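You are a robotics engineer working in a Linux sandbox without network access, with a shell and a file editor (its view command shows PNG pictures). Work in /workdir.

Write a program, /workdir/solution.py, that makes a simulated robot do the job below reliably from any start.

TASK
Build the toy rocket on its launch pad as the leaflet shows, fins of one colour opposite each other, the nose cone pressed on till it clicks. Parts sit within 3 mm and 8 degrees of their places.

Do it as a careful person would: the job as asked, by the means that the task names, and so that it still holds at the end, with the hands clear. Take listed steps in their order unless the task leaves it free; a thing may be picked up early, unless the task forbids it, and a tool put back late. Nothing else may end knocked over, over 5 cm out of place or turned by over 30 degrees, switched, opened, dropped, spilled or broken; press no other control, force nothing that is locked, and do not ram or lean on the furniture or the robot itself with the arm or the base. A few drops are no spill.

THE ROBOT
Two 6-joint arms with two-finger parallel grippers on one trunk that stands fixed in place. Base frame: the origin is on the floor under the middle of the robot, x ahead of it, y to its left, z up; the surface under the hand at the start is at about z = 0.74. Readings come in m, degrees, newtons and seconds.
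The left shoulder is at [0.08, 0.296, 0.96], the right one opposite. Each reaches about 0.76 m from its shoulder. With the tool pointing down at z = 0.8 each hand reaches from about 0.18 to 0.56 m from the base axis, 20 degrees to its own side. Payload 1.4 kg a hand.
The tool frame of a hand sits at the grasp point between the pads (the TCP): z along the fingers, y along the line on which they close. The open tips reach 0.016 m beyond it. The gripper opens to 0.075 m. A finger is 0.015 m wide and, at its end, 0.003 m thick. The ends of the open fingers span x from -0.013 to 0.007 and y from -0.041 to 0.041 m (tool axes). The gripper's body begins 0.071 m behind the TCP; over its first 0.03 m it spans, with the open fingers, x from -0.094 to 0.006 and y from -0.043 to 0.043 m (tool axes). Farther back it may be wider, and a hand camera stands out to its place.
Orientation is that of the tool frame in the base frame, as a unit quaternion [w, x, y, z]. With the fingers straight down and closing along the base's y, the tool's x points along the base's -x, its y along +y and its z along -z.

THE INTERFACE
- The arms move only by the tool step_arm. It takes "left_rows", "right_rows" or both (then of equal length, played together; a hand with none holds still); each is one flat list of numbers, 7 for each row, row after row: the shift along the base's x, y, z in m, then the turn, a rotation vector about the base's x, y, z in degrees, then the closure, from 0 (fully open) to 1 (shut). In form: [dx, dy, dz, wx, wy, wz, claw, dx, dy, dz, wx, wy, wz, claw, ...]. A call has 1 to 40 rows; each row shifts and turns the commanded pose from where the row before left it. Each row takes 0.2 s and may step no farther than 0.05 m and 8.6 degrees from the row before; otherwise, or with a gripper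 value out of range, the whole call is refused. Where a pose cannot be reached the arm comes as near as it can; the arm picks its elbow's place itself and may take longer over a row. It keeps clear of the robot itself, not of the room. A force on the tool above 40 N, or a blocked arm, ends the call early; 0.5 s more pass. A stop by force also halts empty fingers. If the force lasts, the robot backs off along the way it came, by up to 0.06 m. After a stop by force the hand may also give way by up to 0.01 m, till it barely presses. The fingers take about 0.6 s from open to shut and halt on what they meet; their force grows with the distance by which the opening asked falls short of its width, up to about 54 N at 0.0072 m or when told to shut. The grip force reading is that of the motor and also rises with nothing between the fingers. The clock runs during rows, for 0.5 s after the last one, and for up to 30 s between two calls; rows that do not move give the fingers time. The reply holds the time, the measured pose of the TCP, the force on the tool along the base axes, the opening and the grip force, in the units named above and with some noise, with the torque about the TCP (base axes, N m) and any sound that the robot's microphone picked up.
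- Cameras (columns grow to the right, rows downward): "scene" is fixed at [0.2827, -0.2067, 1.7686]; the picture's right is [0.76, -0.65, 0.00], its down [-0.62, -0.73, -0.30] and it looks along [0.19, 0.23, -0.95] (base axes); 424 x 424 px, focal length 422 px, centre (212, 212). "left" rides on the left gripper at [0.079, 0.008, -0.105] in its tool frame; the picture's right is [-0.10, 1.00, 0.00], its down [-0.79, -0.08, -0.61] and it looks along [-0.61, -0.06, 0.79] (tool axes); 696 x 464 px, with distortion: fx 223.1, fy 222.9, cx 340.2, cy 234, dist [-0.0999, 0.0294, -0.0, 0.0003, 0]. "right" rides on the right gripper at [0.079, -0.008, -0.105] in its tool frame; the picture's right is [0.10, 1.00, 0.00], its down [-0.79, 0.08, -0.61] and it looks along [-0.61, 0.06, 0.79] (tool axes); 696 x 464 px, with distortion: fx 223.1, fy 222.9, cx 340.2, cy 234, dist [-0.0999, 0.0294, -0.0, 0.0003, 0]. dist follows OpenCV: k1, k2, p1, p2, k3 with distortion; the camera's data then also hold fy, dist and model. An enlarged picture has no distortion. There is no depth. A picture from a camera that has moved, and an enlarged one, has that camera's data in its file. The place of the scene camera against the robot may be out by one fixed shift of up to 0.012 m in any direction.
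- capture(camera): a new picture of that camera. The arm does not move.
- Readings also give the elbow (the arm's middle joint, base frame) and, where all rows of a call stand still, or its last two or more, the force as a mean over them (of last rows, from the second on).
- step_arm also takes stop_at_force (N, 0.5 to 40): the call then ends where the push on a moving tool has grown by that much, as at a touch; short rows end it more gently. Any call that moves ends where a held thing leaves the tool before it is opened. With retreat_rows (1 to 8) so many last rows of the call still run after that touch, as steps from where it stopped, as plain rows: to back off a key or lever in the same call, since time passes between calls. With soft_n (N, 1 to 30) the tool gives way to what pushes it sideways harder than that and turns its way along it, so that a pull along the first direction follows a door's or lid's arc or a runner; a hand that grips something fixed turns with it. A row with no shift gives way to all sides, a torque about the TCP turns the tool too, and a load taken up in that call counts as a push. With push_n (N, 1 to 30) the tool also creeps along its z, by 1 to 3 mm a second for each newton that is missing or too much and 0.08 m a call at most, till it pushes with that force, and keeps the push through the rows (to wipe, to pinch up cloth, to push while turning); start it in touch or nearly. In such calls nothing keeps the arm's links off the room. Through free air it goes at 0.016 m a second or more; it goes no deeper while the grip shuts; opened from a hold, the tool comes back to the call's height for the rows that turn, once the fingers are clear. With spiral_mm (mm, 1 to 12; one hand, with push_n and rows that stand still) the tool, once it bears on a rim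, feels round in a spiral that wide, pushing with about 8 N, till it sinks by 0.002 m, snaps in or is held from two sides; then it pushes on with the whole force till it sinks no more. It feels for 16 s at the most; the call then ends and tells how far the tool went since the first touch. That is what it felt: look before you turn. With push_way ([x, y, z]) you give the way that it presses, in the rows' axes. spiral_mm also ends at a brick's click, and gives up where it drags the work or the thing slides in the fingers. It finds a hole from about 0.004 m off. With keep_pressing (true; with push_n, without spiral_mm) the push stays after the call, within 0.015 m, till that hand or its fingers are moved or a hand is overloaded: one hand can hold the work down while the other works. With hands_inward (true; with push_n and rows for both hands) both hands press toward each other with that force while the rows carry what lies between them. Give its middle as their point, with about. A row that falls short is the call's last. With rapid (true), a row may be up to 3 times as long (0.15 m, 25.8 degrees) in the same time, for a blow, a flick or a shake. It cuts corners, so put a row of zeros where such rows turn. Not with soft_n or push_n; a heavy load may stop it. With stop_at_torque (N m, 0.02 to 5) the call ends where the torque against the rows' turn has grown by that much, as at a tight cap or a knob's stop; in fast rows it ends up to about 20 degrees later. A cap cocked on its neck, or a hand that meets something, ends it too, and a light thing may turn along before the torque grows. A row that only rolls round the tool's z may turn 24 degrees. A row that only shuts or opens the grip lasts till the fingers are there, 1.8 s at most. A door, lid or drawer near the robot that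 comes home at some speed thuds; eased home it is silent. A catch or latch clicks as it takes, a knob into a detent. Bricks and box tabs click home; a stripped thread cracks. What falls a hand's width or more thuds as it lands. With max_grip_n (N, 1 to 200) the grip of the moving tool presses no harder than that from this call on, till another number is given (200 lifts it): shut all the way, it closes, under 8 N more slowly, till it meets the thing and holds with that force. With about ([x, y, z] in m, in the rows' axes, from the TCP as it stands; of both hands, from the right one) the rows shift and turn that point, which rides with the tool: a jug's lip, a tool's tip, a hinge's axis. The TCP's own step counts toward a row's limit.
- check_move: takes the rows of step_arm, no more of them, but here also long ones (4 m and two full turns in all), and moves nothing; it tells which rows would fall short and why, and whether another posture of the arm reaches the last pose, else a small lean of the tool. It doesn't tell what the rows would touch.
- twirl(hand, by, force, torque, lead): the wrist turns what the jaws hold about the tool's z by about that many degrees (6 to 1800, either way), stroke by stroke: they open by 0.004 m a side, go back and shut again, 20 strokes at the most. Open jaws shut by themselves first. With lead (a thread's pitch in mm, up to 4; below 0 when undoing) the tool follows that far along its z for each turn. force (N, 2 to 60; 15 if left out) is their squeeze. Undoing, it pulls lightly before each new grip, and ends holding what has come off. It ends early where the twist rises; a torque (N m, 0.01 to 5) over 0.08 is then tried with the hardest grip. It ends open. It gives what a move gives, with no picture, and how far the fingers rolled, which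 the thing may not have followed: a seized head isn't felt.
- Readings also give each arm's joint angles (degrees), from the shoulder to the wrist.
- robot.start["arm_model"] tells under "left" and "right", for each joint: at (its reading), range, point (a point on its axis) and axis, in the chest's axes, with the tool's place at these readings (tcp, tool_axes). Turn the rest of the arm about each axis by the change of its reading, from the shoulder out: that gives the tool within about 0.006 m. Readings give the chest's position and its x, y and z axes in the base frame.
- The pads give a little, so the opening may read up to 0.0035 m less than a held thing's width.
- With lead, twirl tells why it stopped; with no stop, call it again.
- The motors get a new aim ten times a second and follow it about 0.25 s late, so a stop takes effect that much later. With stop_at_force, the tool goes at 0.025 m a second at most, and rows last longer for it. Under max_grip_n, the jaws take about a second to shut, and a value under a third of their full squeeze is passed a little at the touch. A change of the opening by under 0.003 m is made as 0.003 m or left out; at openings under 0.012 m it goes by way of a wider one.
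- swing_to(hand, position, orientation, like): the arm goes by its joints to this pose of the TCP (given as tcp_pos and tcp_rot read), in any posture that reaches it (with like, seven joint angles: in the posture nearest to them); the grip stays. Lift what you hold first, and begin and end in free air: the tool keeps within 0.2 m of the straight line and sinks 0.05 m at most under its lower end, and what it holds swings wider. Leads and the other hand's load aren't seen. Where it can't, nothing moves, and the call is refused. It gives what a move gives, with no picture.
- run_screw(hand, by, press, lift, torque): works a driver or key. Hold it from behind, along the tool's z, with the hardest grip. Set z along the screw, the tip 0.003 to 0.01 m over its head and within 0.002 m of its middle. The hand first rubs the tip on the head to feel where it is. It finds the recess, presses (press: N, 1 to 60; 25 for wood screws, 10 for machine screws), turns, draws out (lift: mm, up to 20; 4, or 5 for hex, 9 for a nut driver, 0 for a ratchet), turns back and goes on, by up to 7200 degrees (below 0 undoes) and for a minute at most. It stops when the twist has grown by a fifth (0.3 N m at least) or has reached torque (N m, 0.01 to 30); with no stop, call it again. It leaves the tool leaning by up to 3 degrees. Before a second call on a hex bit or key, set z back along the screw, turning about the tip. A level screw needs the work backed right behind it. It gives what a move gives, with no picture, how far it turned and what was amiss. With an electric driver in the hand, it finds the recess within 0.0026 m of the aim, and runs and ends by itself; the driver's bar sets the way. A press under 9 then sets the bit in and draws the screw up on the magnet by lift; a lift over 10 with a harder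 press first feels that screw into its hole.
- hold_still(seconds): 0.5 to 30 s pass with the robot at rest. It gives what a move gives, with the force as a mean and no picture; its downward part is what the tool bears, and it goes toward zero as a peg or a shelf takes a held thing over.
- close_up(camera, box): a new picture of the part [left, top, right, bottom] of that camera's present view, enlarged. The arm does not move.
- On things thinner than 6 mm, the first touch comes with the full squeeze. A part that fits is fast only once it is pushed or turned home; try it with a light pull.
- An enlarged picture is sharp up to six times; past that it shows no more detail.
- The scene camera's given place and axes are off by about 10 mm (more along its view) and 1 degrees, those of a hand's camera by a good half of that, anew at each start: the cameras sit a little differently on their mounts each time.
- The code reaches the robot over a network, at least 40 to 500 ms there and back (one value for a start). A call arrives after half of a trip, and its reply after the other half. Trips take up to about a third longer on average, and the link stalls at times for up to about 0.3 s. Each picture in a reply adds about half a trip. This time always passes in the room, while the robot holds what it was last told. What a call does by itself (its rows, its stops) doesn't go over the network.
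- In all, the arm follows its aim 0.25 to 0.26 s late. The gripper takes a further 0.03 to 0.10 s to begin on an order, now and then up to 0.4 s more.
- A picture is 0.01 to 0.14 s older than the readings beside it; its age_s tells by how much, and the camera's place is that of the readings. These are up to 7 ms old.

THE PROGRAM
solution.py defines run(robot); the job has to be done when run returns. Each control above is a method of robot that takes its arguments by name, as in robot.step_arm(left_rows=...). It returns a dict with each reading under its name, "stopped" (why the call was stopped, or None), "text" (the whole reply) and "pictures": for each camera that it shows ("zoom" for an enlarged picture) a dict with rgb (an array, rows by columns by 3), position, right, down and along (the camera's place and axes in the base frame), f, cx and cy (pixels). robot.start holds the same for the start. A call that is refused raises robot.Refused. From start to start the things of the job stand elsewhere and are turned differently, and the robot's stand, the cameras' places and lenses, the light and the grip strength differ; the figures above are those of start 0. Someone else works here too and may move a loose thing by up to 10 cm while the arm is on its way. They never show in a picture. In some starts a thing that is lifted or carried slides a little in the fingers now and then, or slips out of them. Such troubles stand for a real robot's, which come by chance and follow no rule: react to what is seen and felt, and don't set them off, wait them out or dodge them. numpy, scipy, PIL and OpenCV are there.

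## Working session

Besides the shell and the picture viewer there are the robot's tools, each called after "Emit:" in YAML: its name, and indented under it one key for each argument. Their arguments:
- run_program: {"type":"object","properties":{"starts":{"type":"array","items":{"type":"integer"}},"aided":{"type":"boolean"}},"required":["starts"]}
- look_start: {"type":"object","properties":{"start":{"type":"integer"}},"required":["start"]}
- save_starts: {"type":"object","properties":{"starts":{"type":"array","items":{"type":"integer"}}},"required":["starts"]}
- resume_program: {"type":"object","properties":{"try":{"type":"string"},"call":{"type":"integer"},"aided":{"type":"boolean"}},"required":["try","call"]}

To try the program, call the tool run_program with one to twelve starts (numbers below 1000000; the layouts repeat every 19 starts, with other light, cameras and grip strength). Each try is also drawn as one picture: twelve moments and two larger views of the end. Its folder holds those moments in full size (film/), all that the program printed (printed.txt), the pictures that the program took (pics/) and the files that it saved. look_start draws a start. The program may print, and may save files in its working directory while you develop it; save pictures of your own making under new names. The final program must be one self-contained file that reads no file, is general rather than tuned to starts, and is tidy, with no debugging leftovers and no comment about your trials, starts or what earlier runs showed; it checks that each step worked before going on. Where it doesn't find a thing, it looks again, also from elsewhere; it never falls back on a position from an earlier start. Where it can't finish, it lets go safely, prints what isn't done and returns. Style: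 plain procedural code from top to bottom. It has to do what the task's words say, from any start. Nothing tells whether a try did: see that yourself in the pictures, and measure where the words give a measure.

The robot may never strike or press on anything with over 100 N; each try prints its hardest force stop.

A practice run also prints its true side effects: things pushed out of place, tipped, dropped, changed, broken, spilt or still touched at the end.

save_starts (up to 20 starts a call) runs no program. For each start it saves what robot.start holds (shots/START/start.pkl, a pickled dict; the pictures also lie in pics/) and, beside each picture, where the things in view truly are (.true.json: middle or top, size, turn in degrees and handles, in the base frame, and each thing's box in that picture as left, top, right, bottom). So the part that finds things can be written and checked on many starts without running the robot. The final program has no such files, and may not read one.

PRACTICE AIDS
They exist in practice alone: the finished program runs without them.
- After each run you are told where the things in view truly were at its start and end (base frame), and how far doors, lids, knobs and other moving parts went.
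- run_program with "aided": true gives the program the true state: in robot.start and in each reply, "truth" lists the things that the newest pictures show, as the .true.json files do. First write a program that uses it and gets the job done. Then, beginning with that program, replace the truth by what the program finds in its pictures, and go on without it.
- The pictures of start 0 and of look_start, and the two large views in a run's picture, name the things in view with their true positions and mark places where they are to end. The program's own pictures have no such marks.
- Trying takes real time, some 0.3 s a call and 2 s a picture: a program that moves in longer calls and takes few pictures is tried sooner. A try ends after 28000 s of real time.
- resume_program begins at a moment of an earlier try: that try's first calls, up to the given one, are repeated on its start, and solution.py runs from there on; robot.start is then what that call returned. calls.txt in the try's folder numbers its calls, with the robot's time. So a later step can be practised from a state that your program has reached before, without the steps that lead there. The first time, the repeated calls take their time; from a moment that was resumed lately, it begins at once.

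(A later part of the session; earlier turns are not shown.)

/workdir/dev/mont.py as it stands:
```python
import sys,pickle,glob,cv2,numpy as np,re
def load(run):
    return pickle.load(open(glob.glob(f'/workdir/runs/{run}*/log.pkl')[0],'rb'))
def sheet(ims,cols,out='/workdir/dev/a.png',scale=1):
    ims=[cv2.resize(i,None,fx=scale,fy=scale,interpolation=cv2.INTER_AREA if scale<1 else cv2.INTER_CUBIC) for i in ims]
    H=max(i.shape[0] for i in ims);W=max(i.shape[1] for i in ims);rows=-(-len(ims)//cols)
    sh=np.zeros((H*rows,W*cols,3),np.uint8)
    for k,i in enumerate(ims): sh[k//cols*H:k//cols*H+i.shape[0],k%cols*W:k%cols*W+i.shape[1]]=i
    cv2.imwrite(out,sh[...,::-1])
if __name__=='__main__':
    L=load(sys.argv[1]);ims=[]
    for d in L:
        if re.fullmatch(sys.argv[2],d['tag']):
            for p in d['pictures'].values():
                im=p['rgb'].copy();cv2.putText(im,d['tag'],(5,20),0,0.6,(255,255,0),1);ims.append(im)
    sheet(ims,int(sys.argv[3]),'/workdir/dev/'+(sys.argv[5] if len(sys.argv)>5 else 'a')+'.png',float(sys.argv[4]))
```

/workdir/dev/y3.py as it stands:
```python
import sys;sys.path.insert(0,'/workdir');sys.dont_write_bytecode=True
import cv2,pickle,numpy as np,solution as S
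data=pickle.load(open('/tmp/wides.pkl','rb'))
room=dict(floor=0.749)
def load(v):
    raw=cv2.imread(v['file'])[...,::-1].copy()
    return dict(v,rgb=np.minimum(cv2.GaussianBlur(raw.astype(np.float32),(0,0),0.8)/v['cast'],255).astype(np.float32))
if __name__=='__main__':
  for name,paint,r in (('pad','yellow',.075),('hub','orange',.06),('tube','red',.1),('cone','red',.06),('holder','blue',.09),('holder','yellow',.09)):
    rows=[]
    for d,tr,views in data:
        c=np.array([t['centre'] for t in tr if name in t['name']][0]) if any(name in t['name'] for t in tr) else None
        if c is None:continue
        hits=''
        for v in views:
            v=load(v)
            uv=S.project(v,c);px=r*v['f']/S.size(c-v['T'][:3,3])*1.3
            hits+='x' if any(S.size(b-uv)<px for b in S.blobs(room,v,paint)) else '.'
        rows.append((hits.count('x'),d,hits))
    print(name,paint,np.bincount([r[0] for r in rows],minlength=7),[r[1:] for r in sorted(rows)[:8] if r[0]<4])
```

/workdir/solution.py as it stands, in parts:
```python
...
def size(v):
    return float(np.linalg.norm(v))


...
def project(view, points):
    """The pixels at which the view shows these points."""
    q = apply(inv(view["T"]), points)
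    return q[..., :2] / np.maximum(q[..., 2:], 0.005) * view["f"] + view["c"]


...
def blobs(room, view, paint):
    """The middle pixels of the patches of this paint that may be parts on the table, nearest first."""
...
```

```bash
cd /workdir && sed -n 1555,1960p solution.py
```

```text
        slants = [(0, slant @ rz(flip - spin)) for slant in shape["rests"] if slant[2, 2] > -0.5
                  for flip in ((0, 180) if slant[2, 2] < 0.9 and not is_fin(thing) else (0,))]
        for extra, slant in slants + [(40, hand_turn(0, 25) @ grip[:3, :3].T)] * (arm["holds"] == name):
            for site in sites:
                T = pose(slant, site - [*(slant @ shape["middle"])[:2], foot_of(shape, pose(slant))])
                spun = spun_targets(T, centre=site, lean=80)(arm, grip)
                options += [(extra + cost + bother(option, site), option) for cost, option in spun]
        return options
    return targets


# ---------------------------------------------------------------- taking and putting down

def back_off(arm, distance):
    """Draws the hand back, and towards the shoulder if it must."""
    here = tool_pose(arm)
    for drift in (0, 0.3, 0.7):
        goal = shifted(backed(here, distance), drift * distance * unit(arm["points"][1] - here[:3, 3]))
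        if tool_line(arm, arm["q"], goal):
            return glide(arm, goal, free=False)


def give_way(room, arm, least, distance):
    """Draws the hand away if it has less than so much room from the other arm. Its aim moves in
    a straight line, with no lead for the friction, as the robot may let it come no nearer at all."""
    if room_between(arm, arm_balls(arm, arm["q"], arm["width"])) > least:
        return
    here, load, best = tool_pose(arm, arm["aim"]), load_of(room, arm), (-np.inf, None)
    for way in (-here[:3, 2], *block((-1, 0, 1), (0, side_of(arm)), (0, 1))):
        path = way.any() and tool_line(arm, arm["aim"], shifted(here, distance * unit(way)), 0.007)
        if path:
            gain = np.mean([clearance(room, arm, q, load=load) for q in path])
            best = max(best, (gain + 0.003 * room["doubt"] * room["dice"].random(), path), key=lambda b: b[0])
    if best[1]:
        play(arm, best[1] + best[1][-1:])


def get_clear(room, arm):
    """Takes the hand out of a tight place. From among the parts it goes upwards; else the way that gives room."""
    here, load, outward = tool_pose(arm), load_of(room, arm), np.array([0, side_of(arm), 0])
    if clearance(room, arm, arm["q"], load=load) > 0.02:
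        return
    ways = [UP, UP - here[:3, 2], UP + outward, UP + unit(arm["points"][1] - here[:3, 3]), outward]
    paths = [path for path in (tool_line(arm, arm["q"], shifted(here, 0.06 * unit(way)), 0.007) for way in ways) if path]
    if clearance(room, arm, arm["q"], load=load, alone=True) > 0.004:
        paths.sort(key=lambda path: -min(0.015, clearance(room, arm, path[-1], load=load)))
    if paths:
        follow(arm, paths[0], free=False)


def close_on(room, arm, name, grip, force=30):
    """Brings the open fingers round the thing and shuts them."""
    thing, helper = room["things"][name], arm["other"]
    width = width_between(thing["shape"], grip)
    if not helper["holds"]:
        go_home(room, helper)
    set_jaws(arm, opening_for(width))
    travel(room, arm, backed(thing["T"] @ grip, 0.06))
    for back in (0.022, 0):
        before = thing["T"]
        if thing["on"] and is_fin(thing):
            proud = stands_proud(room, spot(room, arm, thing["on"][0], beside=name), name)
            if proud == np.inf:
                raise Trouble("the %s is not where it was" % name)
            thing["T"] = thing["T"] @ pose(p=proud * UP * (proud > 0.002))
        else:
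            spot(room, arm, name)
        thing["T"] = nearest_alike(thing["shape"], thing["T"], before)
        settle(arm, backed(thing["T"] @ grip, back), 0.002 if back else 0.0012, free=back > 0)
    relax(arm)
    set_jaws(arm, 0, force)
    if abs(arm["width"] - width + 0.001) > min(0.1 * width + 0.0015, 0.0045):
        set_jaws(arm, opening_for(width))
        back_off(arm, 0.05)
        raise Trouble("the fingers have missed the %s" % name)
    arm.update(holds=name, grip=inv(tool_pose(arm)) @ thing["T"], held_width=arm["width"])
    thing["sightings"] = []


def held_pose(arm):
    return tool_pose(arm) @ arm["grip"]


def carry_to(arm, T):
    """The tool's pose that puts the held thing at this pose."""
    return T @ inv(arm["grip"])


def low_ways(arm, goal):
    """Stopovers for turning the hand low over the board, and rising only beside the goal."""
    here, yaw = tool_pose(arm), heading(goal[:3, 1]) - 90
    for height in BOARD + np.array([0.07, 0.095, 0.12]):
        for distance, way in block((0.12, 0.15), (90, 115, 65, 140), [0])[:, :2]:
            aside = rz(way * side_of(arm))[:, 0]
            low = pose(hand_turn(yaw, 45), [*(goal[:3, 3] + distance * aside)[:2], height])
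            yield [shifted(here, (height - here[2, 3]) * UP), low, shifted(goal, 0.07 * aside + 0.005 * UP)]


def carry(room, arm, T):
    """Brings the held thing to this pose, with the other arm out of the way.
    One that has far to rise is kept low for as long as it can be, in case it falls."""
    go_home(room, arm["other"])
    goal = carry_to(arm, T)
    travel(room, arm, goal, low_ways(arm, goal) if goal[2, 3] > tool_pose(arm)[2, 3] + 0.12 else ())


def centred(arm, shape, T):
    """The pose nearest to T at which the thing is midway between the fingers and square to them."""
    across, middle = tool_pose(arm)[:3, 1], apply(T, shape["middle"])
    axis = T[:3, np.abs(across @ T[:3, :3]).argmax() if "fin" in shape else 2]
    along = across * (axis @ across)
    T = turned(T, turn_onto(axis, along if "fin" in shape else axis - along), middle)
    return shifted(T, across * ((tool_pose(arm)[:3, 3] - middle) @ across))


def see_held(room, arm):
    """Looks how the held thing sits in the fingers, for it may have slid or swung between them.
    Tells whether it is seen there."""
    thing, tool, fits = room["things"][arm["holds"]], tool_pose(arm), []
    thing["T"] = centred(arm, thing["shape"], held_pose(arm))
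    view = photograph(arm, middle_of(thing) - 0.008 * UP, 2.2 * (thing["shape"]["reach"] + 0.016))
    for sunk, angle in [(0, 0), (0.014, 0), (0.028, 0), (0, 15), (0, -15), (0.014, 25), (0.014, -25),
                        (0, 35), (0, -35), (0, 60), (0, -60)]:
        guess = turned(shifted(thing["T"], -sunk * UP), turn(tool[:3, 1] * angle * DEG), tool[:3, 3])
        fits.append(sight(room, view, arm["holds"], centred(arm, thing["shape"], guess), 0.011 if angle == 0 else 0.018))
        if fits[-1][1] > 0.65:
            break
    T, score = best_fit(fits)
    if score > 0.45:
        thing["T"], arm["grip"] = T, inv(tool) @ T
    return score > 0.45


def held_well(room, arm):
    """Looks whether the held thing is still well between the pads. A fin is held by their tips."""
    thing = room["things"][arm["holds"]]
    return see_held(room, arm) and distance_to(thing, np.r_[tool_pose(arm)[:3, 3], 0][None]) < 0.007 + 0.009 * is_fin(thing)


def take(room, name, plan):
    """Picks the thing up as planned. Gives the arm."""
    _, arm, grip = plan
    if arm is None:
        raise Trouble("no hand can take the %s" % name)
    close_on(room, arm, name, grip, 200 if name == "pad" else 30)
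    room["things"][name].update(on=None, raised=0.0)
    arm["lift"] = 3.5 * (name == "pad")
    raised = shifted(tool_pose(arm), (0.055 if is_fin(room["things"][name]) else 0.035) * UP)
    glide(arm, raised if tool_line(arm, arm["q"], raised) else backed(tool_pose(arm), 0.035), 0.007, free=False)
    if not see_held(room, arm):
        raise Trouble("the %s can't be seen in the fingers" % name)
    return arm


def target_for(room, arm, targets):
    """The best target for the held thing, or None if the arm reaches none."""
    return best_target(room, arm, arm["holds"], inv(arm["grip"]), targets)[1]


def let_go(room, arm, retreat=0.05):
    """Opens the fingers without strain and draws the hand back."""
    thing = room["things"][arm["holds"]]
    arm["lift"] = 0.0
    relax(arm)
    thing["T"], arm["holds"] = held_pose(arm), None
    if thing["on"] and not is_fin(thing):
        base, place = thing["on"]
        thing["on"] = base, upright(place[:3, 3], heading((inv(room["things"][base]["T"]) @ thing["T"])[:3, 0]))
    carry_along(room)
    set_jaws(arm, opening_for(arm["width"]))
    back_off(arm, retreat)


def put_down(room, arm, targets=None):
    """Sets the held thing on the board at the best of the targets, or else in a handy way. One that
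    isn't seen in the fingers goes down in steps till it is felt to touch."""
    name = arm["holds"]
    targets = targets or handy_targets(room, name)
    for _ in range(3):
        target, grip = target_for(room, arm, targets), arm["grip"]
        if target is None:
            raise Trouble("the %s can't be set down" % name)
        carry(room, arm, shifted(target, 0.035 * UP))
        seen = see_held(room, arm)
        slip = gap(inv(grip), inv(arm["grip"]))
        if size(slip[:3]) < 0.006 and size(slip[3:]) < 7 * DEG:
            break
    for height in [0.008] if seen else np.arange(0.028, 0, -0.007):
        settle(arm, carry_to(arm, shifted(target, height * UP)), 0.003, 3, free=seen)
        if held_pose(arm)[2, 3] > target[2, 3] + height + 0.004:
            break
    glide(arm, carry_to(arm, shifted(target, (height - 0.012) * UP)), 0.005, free=False)
    let_go(room, arm)
    spot(room, arm, name)


def fetch(room, name, targets):
    """Takes the part so that it can be brought to one of the targets. Where no grip serves well for
    that, the part is first set down in a handier way. Gives the arm and the target."""
    for detours in range(4):
        arm = holding(room, name)
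        if not arm:
            grips = grips_for(room, name)
            plan = direct = plan_grip(room, name, grips, targets)
            if direct[0] > 6 + 8 * detours:
                detour = plan_grip(room, name, grips, handy_targets(room, name))
                plan = detour if detour[0] + 2 < direct[0] else direct
            arm = take(room, name, plan)
            if plan is not direct:
                put_down(room, arm)
                continue
        target = target_for(room, arm, targets)
        if target is not None:
            return arm, target
        put_down(room, arm)
    raise Trouble("the %s can't be brought to its place" % name)


def hand_over(room, name):
    """The left hand holds a fin by its edges. It offers the fin to the right hand, which takes it by its faces."""
    left, right = room["arms"]
    best = (np.inf,)
    for yaw, lean, roll in block((-100, -70, -40), (25, 45, 65), range(-120, 121, 20)):
        offer = pose(hand_turn(yaw, lean) @ rz(roll), [0.36, 0.02, 0.95])
        burden = strain(room, left, offer, 0.07, []) + strain(room, left, offer @ pose(p=-0.04 * UP), 0.07, [])
        for cost, _, grip in face_grips(room)[:3]:
            goal = offer @ left["grip"] @ grip
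            if burden + cost < best[0]:
                cost += burden + strain(room, right, goal, 0.022, []) + strain(room, right, backed(goal, 0.06), 0.022, [])
                best = min(best, (cost, offer, grip), key=lambda b: b[0])
    if best[0] > 20:
        return put_down(room, left)
    go_home(room, right)
    travel(room, left, best[1])
    see_held(room, left)
    close_on(room, right, name, best[2])
    left["holds"] = None
    set_jaws(left, 0.06)
    glide(left, tool_pose(left) @ pose(p=-0.04 * UP), free=False)
    go_home(room, left)
    see_held(room, right)


def fetch_fin(room, name):
    """Gets the fin into the right hand, held by its faces. One that is held by its edges is handed over,
    if the left hand's fingers leave room for that, or else set down anew."""
    (left, right), fin = room["arms"], room["things"][name]
    for _ in range(8):
        if left["holds"] and abs(left["grip"][2, 1]) > 0.85:
            hand_over(room, name)
        elif left["holds"]:
            put_down(room, left)
        elif right["holds"] and right["width"] > 0.02:
            put_down(room, right)
        elif right["holds"]:
            return
        else:
            grips = [(cost + 5 * (arm is right), arm, grip) for cost, arm, grip in grips_for(room, name)]
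            targets = None if fin["on"] or tilt(fin["T"]) > 65 else handy_targets(room, name)
            take(room, name, plan_grip(room, name, grips, targets))
    raise Trouble("the %s can't be taken by its faces" % name)


# ---------------------------------------------------------------- fitting one part to another

def sight_joint(room, arm, base, point, extent):
    """Sees the held part and the part that it goes on in the same pictures, so that their offset is exact.
    The pictures show so many metres round the point, which is in the axes of that part."""
    thing, seat, views = room["things"][arm["holds"]], room["things"][base], []
    shape, seat["sightings"] = thing["shape"], []
    give_way(room, arm["other"], 0.012, 0.03)
    for eye in (arm["other"], arm):
        thing["T"] = held_pose(arm)
        view = photograph(eye, apply(seat["T"], point), extent)
        T, score = sight(room, view, base, seat["T"])
        if score < GOOD:
            raise Trouble("the %s is not where it was" % base)
        record(room, seat, view, T, score)
        views.append((view, inv(seat["T"]) @ view["T"]))
    for view, relative in views:
        view["T"] = seat["T"] @ relative
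    views, hiders = [view for view, _ in views], hiders_of(room, arm["holds"])
    guess = centred(arm, shape, held_pose(arm))
    starts = [centred(arm, shape, T) for view in views for T, _ in (fit([view], shape, guess, (0.004, 2), hiders=hiders),
                                                                    locate(view, shape, [guess], 0.011, (0.004, 2), hiders))]
    for _ in range(2):
        T, score = best_fit(fit(views, shape, start, (0.003, 1), (6, 5, 4, 3, 3), hiders, lenient=True) for start in starts)
        starts = [T @ pose(p=rise * UP) for rise in (0, 0.003, -0.003)]
    T = nearest_alike(shape, T, held_pose(arm))
    if score < 0.4:
        raise Trouble("the %s doesn't sit in the fingers as it did" % arm["holds"])
    thing["T"], arm["grip"] = T, inv(tool_pose(arm)) @ T


def watch_with_other_hand(room, arm, point):
    """Takes the free hand's camera to look at the point, as squarely across the working hand as it can."""
    helper = arm["other"]
    yaw = bearing(helper, point)
    set_jaws(helper, 0.02)
    look_from(room, helper, point, yaw + np.clip(wrapped(heading(tool_pose(arm)[:3, 1]) - yaw, 180), -25, 25), 45, 0.24)


def offset_from(arm, T):
    """Where the held thing is, in the axes of this pose."""
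    return (inv(T) @ held_pose(arm))[:3, 3]


def rate_of(arm, joint, T):
    """How the held thing moves, in the axes of this pose, for each radian of the joint."""
    there = tool_pose(arm, arm["q"] + 0.01 * np.eye(6)[joint]) @ arm["grip"]
    return ((inv(T) @ there)[:3, 3] - offset_from(arm, T)) / 0.01


def trim_sideways(arm, mouth, aside):
    """Rolls the wrist, which moves the held thing sideways more finely than any other joint can."""
    wanted = arm["q"][5] + np.clip((aside - offset_from(arm, mouth)[1]) / rate_of(arm, 5, mouth)[1], -4 * DEG, 4 * DEG)
    for count in range(6):
        if abs(arm["q"][5] - wanted) < 0.25 * DEG:
            break
        arm["slack"][int(wanted > arm["q"][5]), 5] += 0.5 * (wanted - arm["q"][5]) * (count > 0)
        follow(arm, [np.r_[arm["q"][:5], wanted]], free=False)


def feel_in(arm, mouth, nudge):
    """Lowers the held thing on the mouth by the shoulder alone. While it bears there, the wrist
    slides it forward, so that its low side catches the edge and it sinks in."""
    height, rate, aims = offset_from(arm, mouth)[2], rate_of(arm, 1, mouth)[2], []
    for step in range(13):
        depth = np.interp(step, [0, 3, 8, 12], [0.001 - height, 0.002, 0.004, 0.008])
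        aim = arm["q"] + arm["slack"].mean(0)
        aim[1] += np.ptp(arm["slack"][:, 1]) / 2 - (height + depth) / rate
        aim[3] -= np.interp(step, [3, 8, 11], [0, nudge, 0]) * DEG
        aims.append(aim)
    play(arm, aims + aims[-1:] * 3)
    relax(arm)


def thread(room, arm, base, mouth, pitch, short, extent, nudge):
    """Starts the held part into a close fit that has no lead-in. The mouth is in the axes of the base
    part, its x towards the arm. The part comes down pitched and a little short of it."""
    seat, point = room["things"][base], mouth[:3, 3]
    carry(room, arm, seat["T"] @ mouth @ pose(ry(pitch), [0.008, 0, 0.018]))
    watch_with_other_hand(room, arm, apply(seat["T"], point))
    sight_joint(room, arm, base, point, extent)
    for aside in (0, 0, 0.4, -0.4, 0, 0.8, -0.8, 0):
        for _ in range(4):
            settle(arm, carry_to(arm, seat["T"] @ mouth @ pose(ry(pitch), [short - 0.001, 0, 0.003])), 0.001, 3)
            relax(arm)
            sight_joint(room, arm, base, point, extent)
            (x, y, z), rate = offset_from(arm, seat["T"] @ mouth), rate_of(arm, 1, seat["T"] @ mouth)
            if abs(y) < 0.002 and 0.0008 < z < 0.005 and abs(x - z * rate[0] / rate[2] - short) < 0.00125:
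                break
        trim_sideways(arm, seat["T"] @ mouth, aside * MM)
        feel_in(arm, seat["T"] @ mouth, nudge)
        sight_joint(room, arm, base, point, extent)
        x, y, z = offset_from(arm, seat["T"] @ mouth)
        if z < -0.0015 and np.hypot(x, y) < 0.002:
            return
        glide(arm, shifted(tool_pose(arm), (0.009 - min(z, 0)) * UP), free=False)
    raise Trouble("the %s won't go onto the %s" % (arm["holds"], base))


def slide_down(room, arm, base, mouth, depths):
    """Guides the part down by stages, as far as it follows. Gives the depth that it has reached."""
    for depth in depths:
        goal = room["things"][base]["T"] @ mouth @ pose(p=-depth * UP)
        glide(arm, carry_to(arm, goal), 0.004, free=False)
        if offset_from(arm, goal)[2] > 0.008:
            break
    return depth - offset_from(arm, goal)[2]


def ease_in(room, arm, base, mouth, extent):
    """Starts the held part, upright, into a fit that has a lead-in."""
    seat, point = room["things"][base], mouth[:3, 3]
    carry(room, arm, seat["T"] @ shifted(mouth, 0.022 * UP))
    watch_with_other_hand(room, arm, apply(seat["T"], point))
    sight_joint(room, arm, base, point, extent)
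    for _ in range(4):
        for _ in range(4):
            settle(arm, carry_to(arm, seat["T"] @ shifted(mouth, 0.004 * UP)), 0.0008, 3)
            sight_joint(room, arm, base, point, extent)
            if size(offset_from(arm, seat["T"] @ mouth)[:2]) < 0.0018:
                break
        slide_down(room, arm, base, mouth, (0.006, 0.014))
        relax(arm)
        sight_joint(room, arm, base, point, extent)
        x, y, z = offset_from(arm, seat["T"] @ mouth)
        if z < -0.005 and np.hypot(x, y) < 0.004:
            return
        glide(arm, shifted(tool_pose(arm), (0.012 - min(z, 0)) * UP), free=False)
    raise Trouble("the %s won't go onto the %s" % (arm["holds"], base))


def bear_down(arm, force, rows=6):
    """Presses straight down, more and more up to this force."""
    start = arm["q"] + arm["slack"].mean(0)
    lead = pushing(arm, arm["q"], -UP * force)
    lead += np.ptp(arm["slack"], axis=0) / 2 * np.sign(lead) * ramp(np.abs(lead), 0, 2 * DEG)
    play(arm, [start + share * lead for share in eased(rows)] + [start + lead] * 2)


# ---------------------------------------------------------------- the leaflet's steps

PAD_TOP, POST_TOP = 0.0142, 0.085  # over the pad's foot
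FLANGE_TOP, RAIL_TOP, TUBE_SEAT, SPIGOT_TOP = 0.0035, 0.0497, 0.0505, 0.0655  # over the hub's foot
```

Emit:
run_program:
  starts: [57014]

```text
start 57014: the program ran to its end; ended at 876 s after 445 calls; force stops 0; side effects: none; picture: runs/046_start57014/film.png
truly, at the start (base frame, m): launch pad middle [0.525, 0.037, 0.791], turned -162.0 degrees; fin hub middle [0.375, 0.024, 0.782], turned 163.0 degrees; yellow rocket fin middle [0.414, -0.225, 0.775], turned -178.0 degrees; blue rocket fin middle [0.415, -0.261, 0.775], turned -178.0 degrees; yellow rocket fin middle [0.417, -0.297, 0.775], turned -178.0 degrees; blue rocket fin middle [0.418, -0.333, 0.775], turned -178.0 degrees; rocket body tube middle [0.443, 0.211, 0.796], turned -151.0 degrees; nose cone middle [0.314, 0.119, 0.769], turned 25.0 degrees; green project board middle [0.398, -0.09, 0.744], turned -88.0 degrees; fin holder middle [0.414, -0.279, 0.756], turned -88.0 degrees
truly, at the end (base frame, m): launch pad middle [0.37, -0.103, 0.791], turned -166.0 degrees; fin hub middle [0.37, -0.103, 0.796], turned 33.0 degrees; yellow rocket fin middle [0.349, -0.072, 0.789], turned 123.0 degrees; blue rocket fin middle [0.402, -0.083, 0.789], turned 33.0 degrees; yellow rocket fin middle [0.391, -0.135, 0.789], turned -57.0 degrees; blue rocket fin middle [0.338, -0.124, 0.789], turned -148.0 degrees; rocket body tube middle [0.37, -0.104, 0.86], turned 166.0 degrees; nose cone middle [0.37, -0.104, 0.929], turned 134.0 degrees; fin holder middle [0.414, -0.282, 0.756], turned -89.0 degrees; green project board middle [0.398, -0.09, 0.744], turned -88.0 degrees
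The rocket is built.
```

```bash
cd /workdir && sed -n 1958,2320p solution.py
```

```text
PAD_TOP, POST_TOP = 0.0142, 0.085  # over the pad's foot
FLANGE_TOP, RAIL_TOP, TUBE_SEAT, SPIGOT_TOP = 0.0035, 0.0497, 0.0505, 0.0655  # over the hub's foot
CONE_SEAT, TUBE_TOP = 0.0825, 0.094  # over the tube's foot
SLOT_RADIUS = 0.01645


def place_pad(room, within=0.025):
    """Sets the pad down where both hands can work on it, unless it stands within so many metres of there."""
    pad, site = room["things"]["pad"], free_place(room, "pad", 0.056, (0.39, 0.04))
    if holding(room, "pad") or tilt(pad["T"]) > 3 or size(pad["T"][:2, 3] - site[:2]) > within:
        if holding(room, "hub"):
            put_down(room, holding(room, "hub"))
        targets = spun_targets(upright(site))
        arm = holding(room, "pad") or take(room, "pad", plan_grip(room, "pad", grips_for(room, "pad"), targets))
        put_down(room, arm, targets)
    if tilt(pad["T"]) > 4:
        raise Trouble("the pad doesn't stand level")


def destine(room, arm, base, place):
    """Takes note where on the base part the held part is to go."""
    room["things"][arm["holds"]].update(seat=(base, place), worker=arm)


def fasten(room, name):
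    """Takes note that the part is in its seat."""
    thing = room["things"][name]
    base, place = thing["seat"]
    thing.update(on=(base, place), raised=room["things"][base]["raised"] + place[2, 3], sightings=[])
    carry_along(room)


def inspect(room, name):
    """How far a mounted part stands above its place. If neither hand's camera finds it there, it is not mounted."""
    thing = room["things"][name]
    worker = thing["worker"]
    for arm in (worker["other"], worker):
        if arm is worker or size(tool_pose(arm)[:3, 3] - middle_of(thing)) > 0.22:
            go_home(room, arm["other"])
            aside = 35 * (arm is worker and is_fin(thing))
            look_from(room, arm, middle_of(thing), bearing(arm, middle_of(thing)) + aside, 45, 0.24)
        proud = stands_proud(room, spot(room, arm, thing["on"][0], beside=name), name)
        if proud < np.inf:
            return proud
    thing.update(on=None, raised=0.0)
    raise Trouble("the %s is not in its place" % name)


def press_home(room, name, forces):
    """Checks that the mounted part is all the way down, and presses it there if it is not."""
    for _ in range(3):
        if inspect(room, name) < 0.0016:
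            return
        _, arm, grip = plan_grip(room, name, grips_for(room, name))
        if arm is None:
            break
        close_on(room, arm, name, grip, 200)
        for force in forces:
            bear_down(arm, force)
        let_go(room, arm)
        room["things"][name]["worker"] = arm
    raise Trouble("the %s won't go all the way down" % name)


def slot_way(room):
    """The heading at which a slot faces the right arm."""
    return bearing(room["arms"][1], room["things"]["pad"]["T"][:3, 3]) + 180


def mount_hub(room):
    """Slides the hub down the post, with a slot towards the right arm, and looks that it is down."""
    hub, pad = room["things"]["hub"], room["things"]["pad"]
    if not hub["on"]:
        place_pad(room, 0.05)
        arm, target = fetch(room, "hub", spun_targets(upright(apply(pad["T"], POST_TOP * UP), slot_way(room)), 90, lean=40))
        destine(room, arm, "pad", upright(PAD_TOP * UP))
        mouth = upright(POST_TOP * UP, heading((inv(pad["T"]) @ target)[:3, 0]))
        ease_in(room, arm, "pad", mouth, 0.22)
        if slide_down(room, arm, "pad", mouth, (0.03, 0.05, POST_TOP - PAD_TOP + 0.002)) < 0.025:
            raise Trouble("the hub won't slide down the post")
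        fasten(room, "hub")
        let_go(room, arm)
    arm = hub["worker"]
    go_home(room, arm["other"])
    look_from(room, arm, middle_of(hub), bearing(arm, middle_of(hub)), 30, 0.22)
    view = spot(room, arm, "pad", beside="hub")
    T, score = sight(room, view, "hub", hub["T"])
    if score < GOOD or size((inv(pad["T"]) @ T)[:3, 3] - PAD_TOP * UP) > 0.005:
        hub.update(on=None, raised=0.0)
        raise Trouble("the hub is not down on the pad")
    record(room, hub, view, T, score)


def slot_place(slot):
    """The pose on the hub of a fin in this slot."""
    return upright(FLANGE_TOP * UP, 90 * slot) @ pose(p=[SLOT_RADIUS, 0, 0])


def slot_of(fin):
    return round(heading(fin["on"][1][:3, 0]) / 90) % 4


def slots_taken(room):
    """The colour of the fin in each of the hub's slots that has one."""
    return {slot_of(fin): fin["shape"]["paint"] for fin in filter(is_fin, riders_of(room, room["things"]["hub"]))}


def slot_colours(room, view, slot):
    """Votes for what the view shows in this slot: a yellow fin, a blue one or none."""
    hub, eye = room["things"]["hub"], view["T"][:3, 3]
    blade = block(np.arange(9, 42, 2), [0], np.arange(3, 43, 2))
    points = apply(hub["T"] @ slot_place(slot), blade[blade[:, 0] + blade[:, 2] < 56] * MM)
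    hiders = [(shape, T, 1) for shape, T in [*hiders_of(room, "hub"), (hub["shape"], hub["T"])] if "fin" not in shape]
    hiders += [(fin_shape("blue"), hub["T"] @ slot_place(slot + k), 9) for k in (1, 2, 3)]
    for shape, T, far in hiders:
        points = points[~blocked(shape["solids"], apply(inv(T), eye), apply(inv(T), points), far, -0.001)]
    u, v = project(view, points).astype(int).T
    inside = (u >= 0) & (u < view["rgb"].shape[1]) & (v >= 0) & (v < view["rgb"].shape[0])
    shares = {paint: cv2.dilate(paint_share(view["rgb"], paint), np.ones((7, 7)))[v[inside], u[inside]]
              for paint in ("yellow", "blue")}
    return {None: np.sum(1 - np.maximum(*shares.values())), **{paint: share.sum() for paint, share in shares.items()}}


def see_slots(room, arm):
    """Looks how the hub is turned. Its quarters look alike but for their fins. One that seems gone is inspected."""
    view, taken = spot(room, arm, "hub", 0.02), slots_taken(room)
    votes = [slot_colours(room, view, slot) for slot in range(4)]
    scores = [sum(votes[(slot + quarter) % 4][taken.get(slot)] for slot in range(4)) + 25 * (quarter == 0)
              for quarter in range(4)]
    fins = {name: room["things"][name] for name in FINS if name in rocket_parts(room)}
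    for fin in fins.values():
        fin["on"] = "hub", pose(rz(90 * np.argmax(scores))) @ fin["on"][1]
    carry_along(room)
    for name, fin in fins.items():
        if votes[slot_of(fin)][None] > votes[slot_of(fin)][fin["shape"]["paint"]] + 60:
            inspect(room, name)


def look_at_slots(room):
    hub, (left, right) = room["things"]["hub"], room["arms"]
    go_home(room, left)
    look_from(room, right, middle_of(hub), bearing(right, middle_of(hub)), 25, 0.26)
    see_slots(room, right)


def slot_angle(room, slot):
    """How far the hub has to turn for this slot to face the right arm."""
    return wrapped(slot_way(room) - heading(room["things"]["hub"]["T"][:3, 0]) - 90 * slot)


def slot_for(room, name):
    """The slot opposite the other fin of this colour, or else the nearest one of a free pair."""
    taken, paint = slots_taken(room), room["things"][name]["shape"]["paint"]
    return min((slot for slot in range(4) if slot not in taken),
               key=lambda slot: (taken.get((slot + 2) % 4) != paint, (slot + 2) % 4 in taken, abs(slot_angle(room, slot))))


def plan_turn(room, angle, arms):
    """The best way (cost, arm, grip, sweep) to turn the hub by its spigot through this angle, or half of it."""
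    hub, best = room["things"]["hub"], (np.inf, None, None, 0)
    centre, level = hub["T"][:3, 3], turn_onto(hub["T"][:3, 2], UP) @ hub["T"][:3, :3]
    for arm in arms:
        for sweep in (angle, angle - 360 * np.sign(angle), angle / 2):
            for aside, lean in block((0, -20, 20), (13, 3), [0])[:, :2]:
                grip = pose(level.T @ hand_turn(bearing(arm, centre) + aside - sweep / 2, lean), [0, 0, SPIGOT_TOP + 0.004])
                cost = abs(sweep) / 90 + abs(aside) / 40 + (side_of(arm) > 0) + (lean < 10) + 5 * (abs(sweep) < abs(angle))
                for share, back in ((0, 0), (0, 0.06), (0.5, 0), (1, 0), (1, 0.03)):
                    if cost < best[0]:
                        goal = turned(backed(hub["T"] @ grip, back), rz(share * sweep), centre)
                        cost += strain(room, arm, goal, 0.056, rocket_parts(room))
                best = min(best, (cost, arm, grip, sweep), key=lambda b: b[0])
    return best


def present_slot(room, name):
    """Turns the hub on the post till the slot for this fin faces the right arm."""
    hub = room["things"]["hub"]
    for _ in range(4):
        angle = slot_angle(room, slot_for(room, name))
        if abs(angle) < 12:
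            return
        _, arm, grip, sweep = plan_turn(room, angle, [arm for arm in room["arms"] if not arm["holds"]])
        if arm is None:
            break
        go_home(room, arm["other"])
        close_on(room, arm, "hub", grip, 20)
        start, centre, path = shifted(tool_pose(arm), 0.001 * UP), apply(hub["T"], SPIGOT_TOP * UP), [arm["q"]]
        for share in eased(int(abs(sweep) / 5) + 3):
            q = joints_for(arm, turned(start, rz(share * sweep), centre), path[-1])
            path.append(path[-1] if q is None or joint_room(arm, q) < 2 else q)
        follow(arm, path[1:], free=False)
        let_go(room, arm, 0.03)
        see_slots(room, arm)
    raise Trouble("the hub won't turn")


def mount_fin(room, name):
    """Slides the fin down its slot."""
    arm = room["arms"][1]
    if name not in rocket_parts(room):
        present_slot(room, name)
        fetch_fin(room, name)
        place = slot_place(slot_for(room, name))
        mouth = shifted(place, (RAIL_TOP - FLANGE_TOP) * UP)
        destine(room, arm, "hub", place)
        thread(room, arm, "hub", mouth, -4, 0.001, 0.115, 3)
        if slide_down(room, arm, "hub", mouth, (0.015, 0.027, 0.038, RAIL_TOP - FLANGE_TOP + 0.002)) < 0.012:
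            raise Trouble("the %s won't slide down its slot" % name)
        fasten(room, name)
        let_go(room, arm, 0.04)
    press_home(room, name, (5, 9))


def fins_out(room):
    return [name for name in FINS if name not in rocket_parts(room)]


def check_fins(room):
    """Makes sure of all four fins before the tube shuts their slots."""
    for name in fins_out(room):
        mount_fin(room, name)
    look_at_slots(room)


def mount_tube(room):
    """Pushes the tube, stripes up, over the hub's spigot."""
    hub = room["things"]["hub"]
    if not room["things"]["tube"]["on"]:
        arm, target = fetch(room, "tube", spun_targets(upright(apply(hub["T"], SPIGOT_TOP * UP)), 10, lean=40))
        spin = pose(rz(heading(inv(arm["grip"])[:3, 1]) + 90))
        arm["grip"] = arm["grip"] @ spin
        mouth = upright(SPIGOT_TOP * UP, heading((inv(hub["T"]) @ target @ spin)[:3, 0]))
        destine(room, arm, "hub", upright(TUBE_SEAT * UP))
        thread(room, arm, "hub", mouth, 7, 0.0025, 0.16, 4)
        slide_down(room, arm, "hub", mouth, (0.007, SPIGOT_TOP - TUBE_SEAT + 0.004))
        fasten(room, "tube")
        let_go(room, arm, 0.04)
    press_home(room, "tube", (8, 16, 24))


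def clicked(room):
    return any(arm["clicked"] for arm in room["arms"])


def forget_clicks(room):
    for arm in room["arms"]:
        arm["clicked"] = False


def mount_cone(room):
    """Stands the cone in the tube's mouth, by a grip that leaves the tube in view."""
    tube = room["things"]["tube"]
    places = spun_targets(upright(apply(tube["T"], (TUBE_TOP - 0.005) * UP)))

    def targets(arm, grip):
        hides_tube = (grip @ arm["mount"])[2, 2] < -0.8
        return [(cost + 9 * hides_tube, T) for cost, T in places(arm, grip)]
    arm, target = fetch(room, "cone", targets)
    mouth = upright(TUBE_TOP * UP, heading((inv(tube["T"]) @ target)[:3, 0]))
    destine(room, arm, "tube", upright(CONE_SEAT * UP))
    forget_clicks(room)
    ease_in(room, arm, "tube", mouth, 0.17)
    fasten(room, "cone")
    let_go(room, arm)


def press_cone(room):
    """Puts the cone in the tube and presses it from above, harder and harder till it clicks."""
    cone = room["things"]["cone"]
    if not cone["on"]:
        mount_cone(room)
    elif inspect(room, "cone") > 0.004:
        forget_clicks(room)
    if not clicked(room):
        _, arm, grip = plan_grip(room, "cone", grips_for(room, "cone"))
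        if arm is None:
            raise Trouble("no hand can press the cone")
        close_on(room, arm, "cone", grip, 200)
        for force in (8, 14, 20, 26, 31, 35):
            if not arm["clicked"]:
                bear_down(arm, force)
        let_go(room, arm)
        cone["worker"] = arm
    if inspect(room, "cone") > 0.004 or not clicked(room):
        raise Trouble("the cone won't click")


# ---------------------------------------------------------------- the job

def free_hands(room):
    """After a trouble: lets go of mounted parts, lifts the others clear, and finds out whether they are still held.
    A part that was lost right over its seat may have dropped into it. One that is held badly is set down."""
    for arm in sorted(room["arms"][::(-1) ** room["doubt"]], key=lambda arm: bool(arm["holds"])):
        name = arm["holds"]
        thing = room["things"].get(name)
        if not name:
            give_way(room, arm, 0.03, 0.06)
        relax(arm)
        if name in rocket_parts(room)[1:]:
            let_go(room, arm)
        elif name and arm["width"] < 0.5 * arm["held_width"]:
            base, place = thing.get("seat", ("pad", pose(p=[1, 0, 0])))
            over_seat = size(gap(held_pose(arm), room["things"][base]["T"] @ place)[:2]) < 0.012
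            thing["T"], arm["holds"], arm["lift"] = None, None, 0.0
            if over_seat:
                fasten(room, name)
        get_clear(room, arm)
    for arm in room["arms"]:
        if arm["holds"] and (not held_well(room, arm) or room["doubt"] == 3):
            put_down(room, arm)
        elif not arm["holds"]:
            set_jaws(arm, 0.05)


def look_again(room):
    """Finds everything anew."""
    free_hands(room)
    survey(room)
    if room["things"]["hub"]["on"]:
        find_fins(room)
        look_at_slots(room)


def attempt(room, step, *arguments):
    """Tries the step a few times, and looks at everything anew in between. Tells whether it is done."""
    for count in range(7):
        room["doubt"] = max(0, count - 1)
        try:
            if count:
                look_again(room)
            step(room, *arguments)
            return True
        except (Trouble, room["arms"][0]["robot"].Refused) as trouble:
            print("Trouble:", trouble)
    return False


def clear_hands(room):
    """Sets down whatever is still held and takes the hands away."""
    for arm in room["arms"]:
        if arm["holds"] in rocket_parts(room)[1:]:
            let_go(room, arm)
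        elif arm["holds"]:
            put_down(room, arm)
    for arm in sorted(room["arms"], key=lambda arm: -tool_pose(arm)[2, 3]):
        go_home(room, arm)


def run(robot):
    room = new_room(robot)
    steps = [("finding the parts", survey), ("setting the pad down", place_pad), ("the hub", mount_hub),
             ("finding the fins", find_fins), *(("the " + name, mount_fin, name) for name in FINS),
             ("checking the fins", check_fins), ("the body tube", mount_tube), ("the nose cone", press_cone)]
    while steps and attempt(room, *steps[0][1:]):
        steps.pop(0)
    attempt(room, clear_hands)
    undone = [step[0] for step in steps] or ["the " + name for name in fins_out(room)]
    print("Not done: " + ", ".join(undone) if undone else "The rocket is built.")
```

```bash
cd /workdir/dev && cp ../solution.py final_d.py && mkdir -p keep_d && cp p*.py keep_d/ && md5sum final_d.py && cat > y7.py <<'E'
from y3 import *
from mont import sheet
ims=[]
for d,tr,views in data:
    c=np.array([t['centre'] for t in tr if 'tube' in t['name']][0]);hits=''
    for v in views:
        v=load(v);uv=S.project(v,c);px=.13*v['f']/S.size(c-v['T'][:3,3])
        inside=0<uv[0]<696 and 0<uv[1]<464
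        hits+='x' if any(S.size(b-uv)<px for b in S.blobs(room,v,'red')) else '.' if inside else '-'
    if hits.count('x')<4:print(d,int(d.split('start')[1])%19,c,hits)
    if d in ('044_start57008','045_start57009'):
        for v in views:
            im=cv2.imread(v['file'])[...,::-1].copy();uv=S.project(v,c).clip(-999,999)
            cv2.circle(im,tuple(int(x) for x in uv),30,(255,0,255),2);ims.append(im)
sheet(ims,6,scale=.42)
E
python3 y7.py
```

```text
a2c0d7acd7e1a568b63e56f6155042b6  final_d.py
028_start122 8 [0.364 0.492 0.761] -x-.-.
028_start123 9 [0.413 0.491 0.761] .x-.-x
028_start129 15 [0.27  0.263 0.796] .x-x-x
030_start217 8 [0.364 0.492 0.761] -x-.-.
031_start312 8 [0.364 0.492 0.761] -x-.-.
031_start313 9 [0.413 0.491 0.761] .x-.-x
036_start5005 8 [0.364 0.492 0.761] -x-.-.
036_start5006 9 [0.413 0.491 0.761] .x-.-x
039_start38008 8 [0.364 0.492 0.761] -x-.-.
039_start38009 9 [0.413 0.491 0.761] .x-.-.
040_start38015 15 [0.27  0.263 0.796] .x-x-x
044_start57008 8 [0.364 0.492 0.761] -x-.-.
045_start57009 9 [0.413 0.491 0.761] .x-.-.
045_start57018 18 [0.378 0.209 0.796] .x.x-x
```

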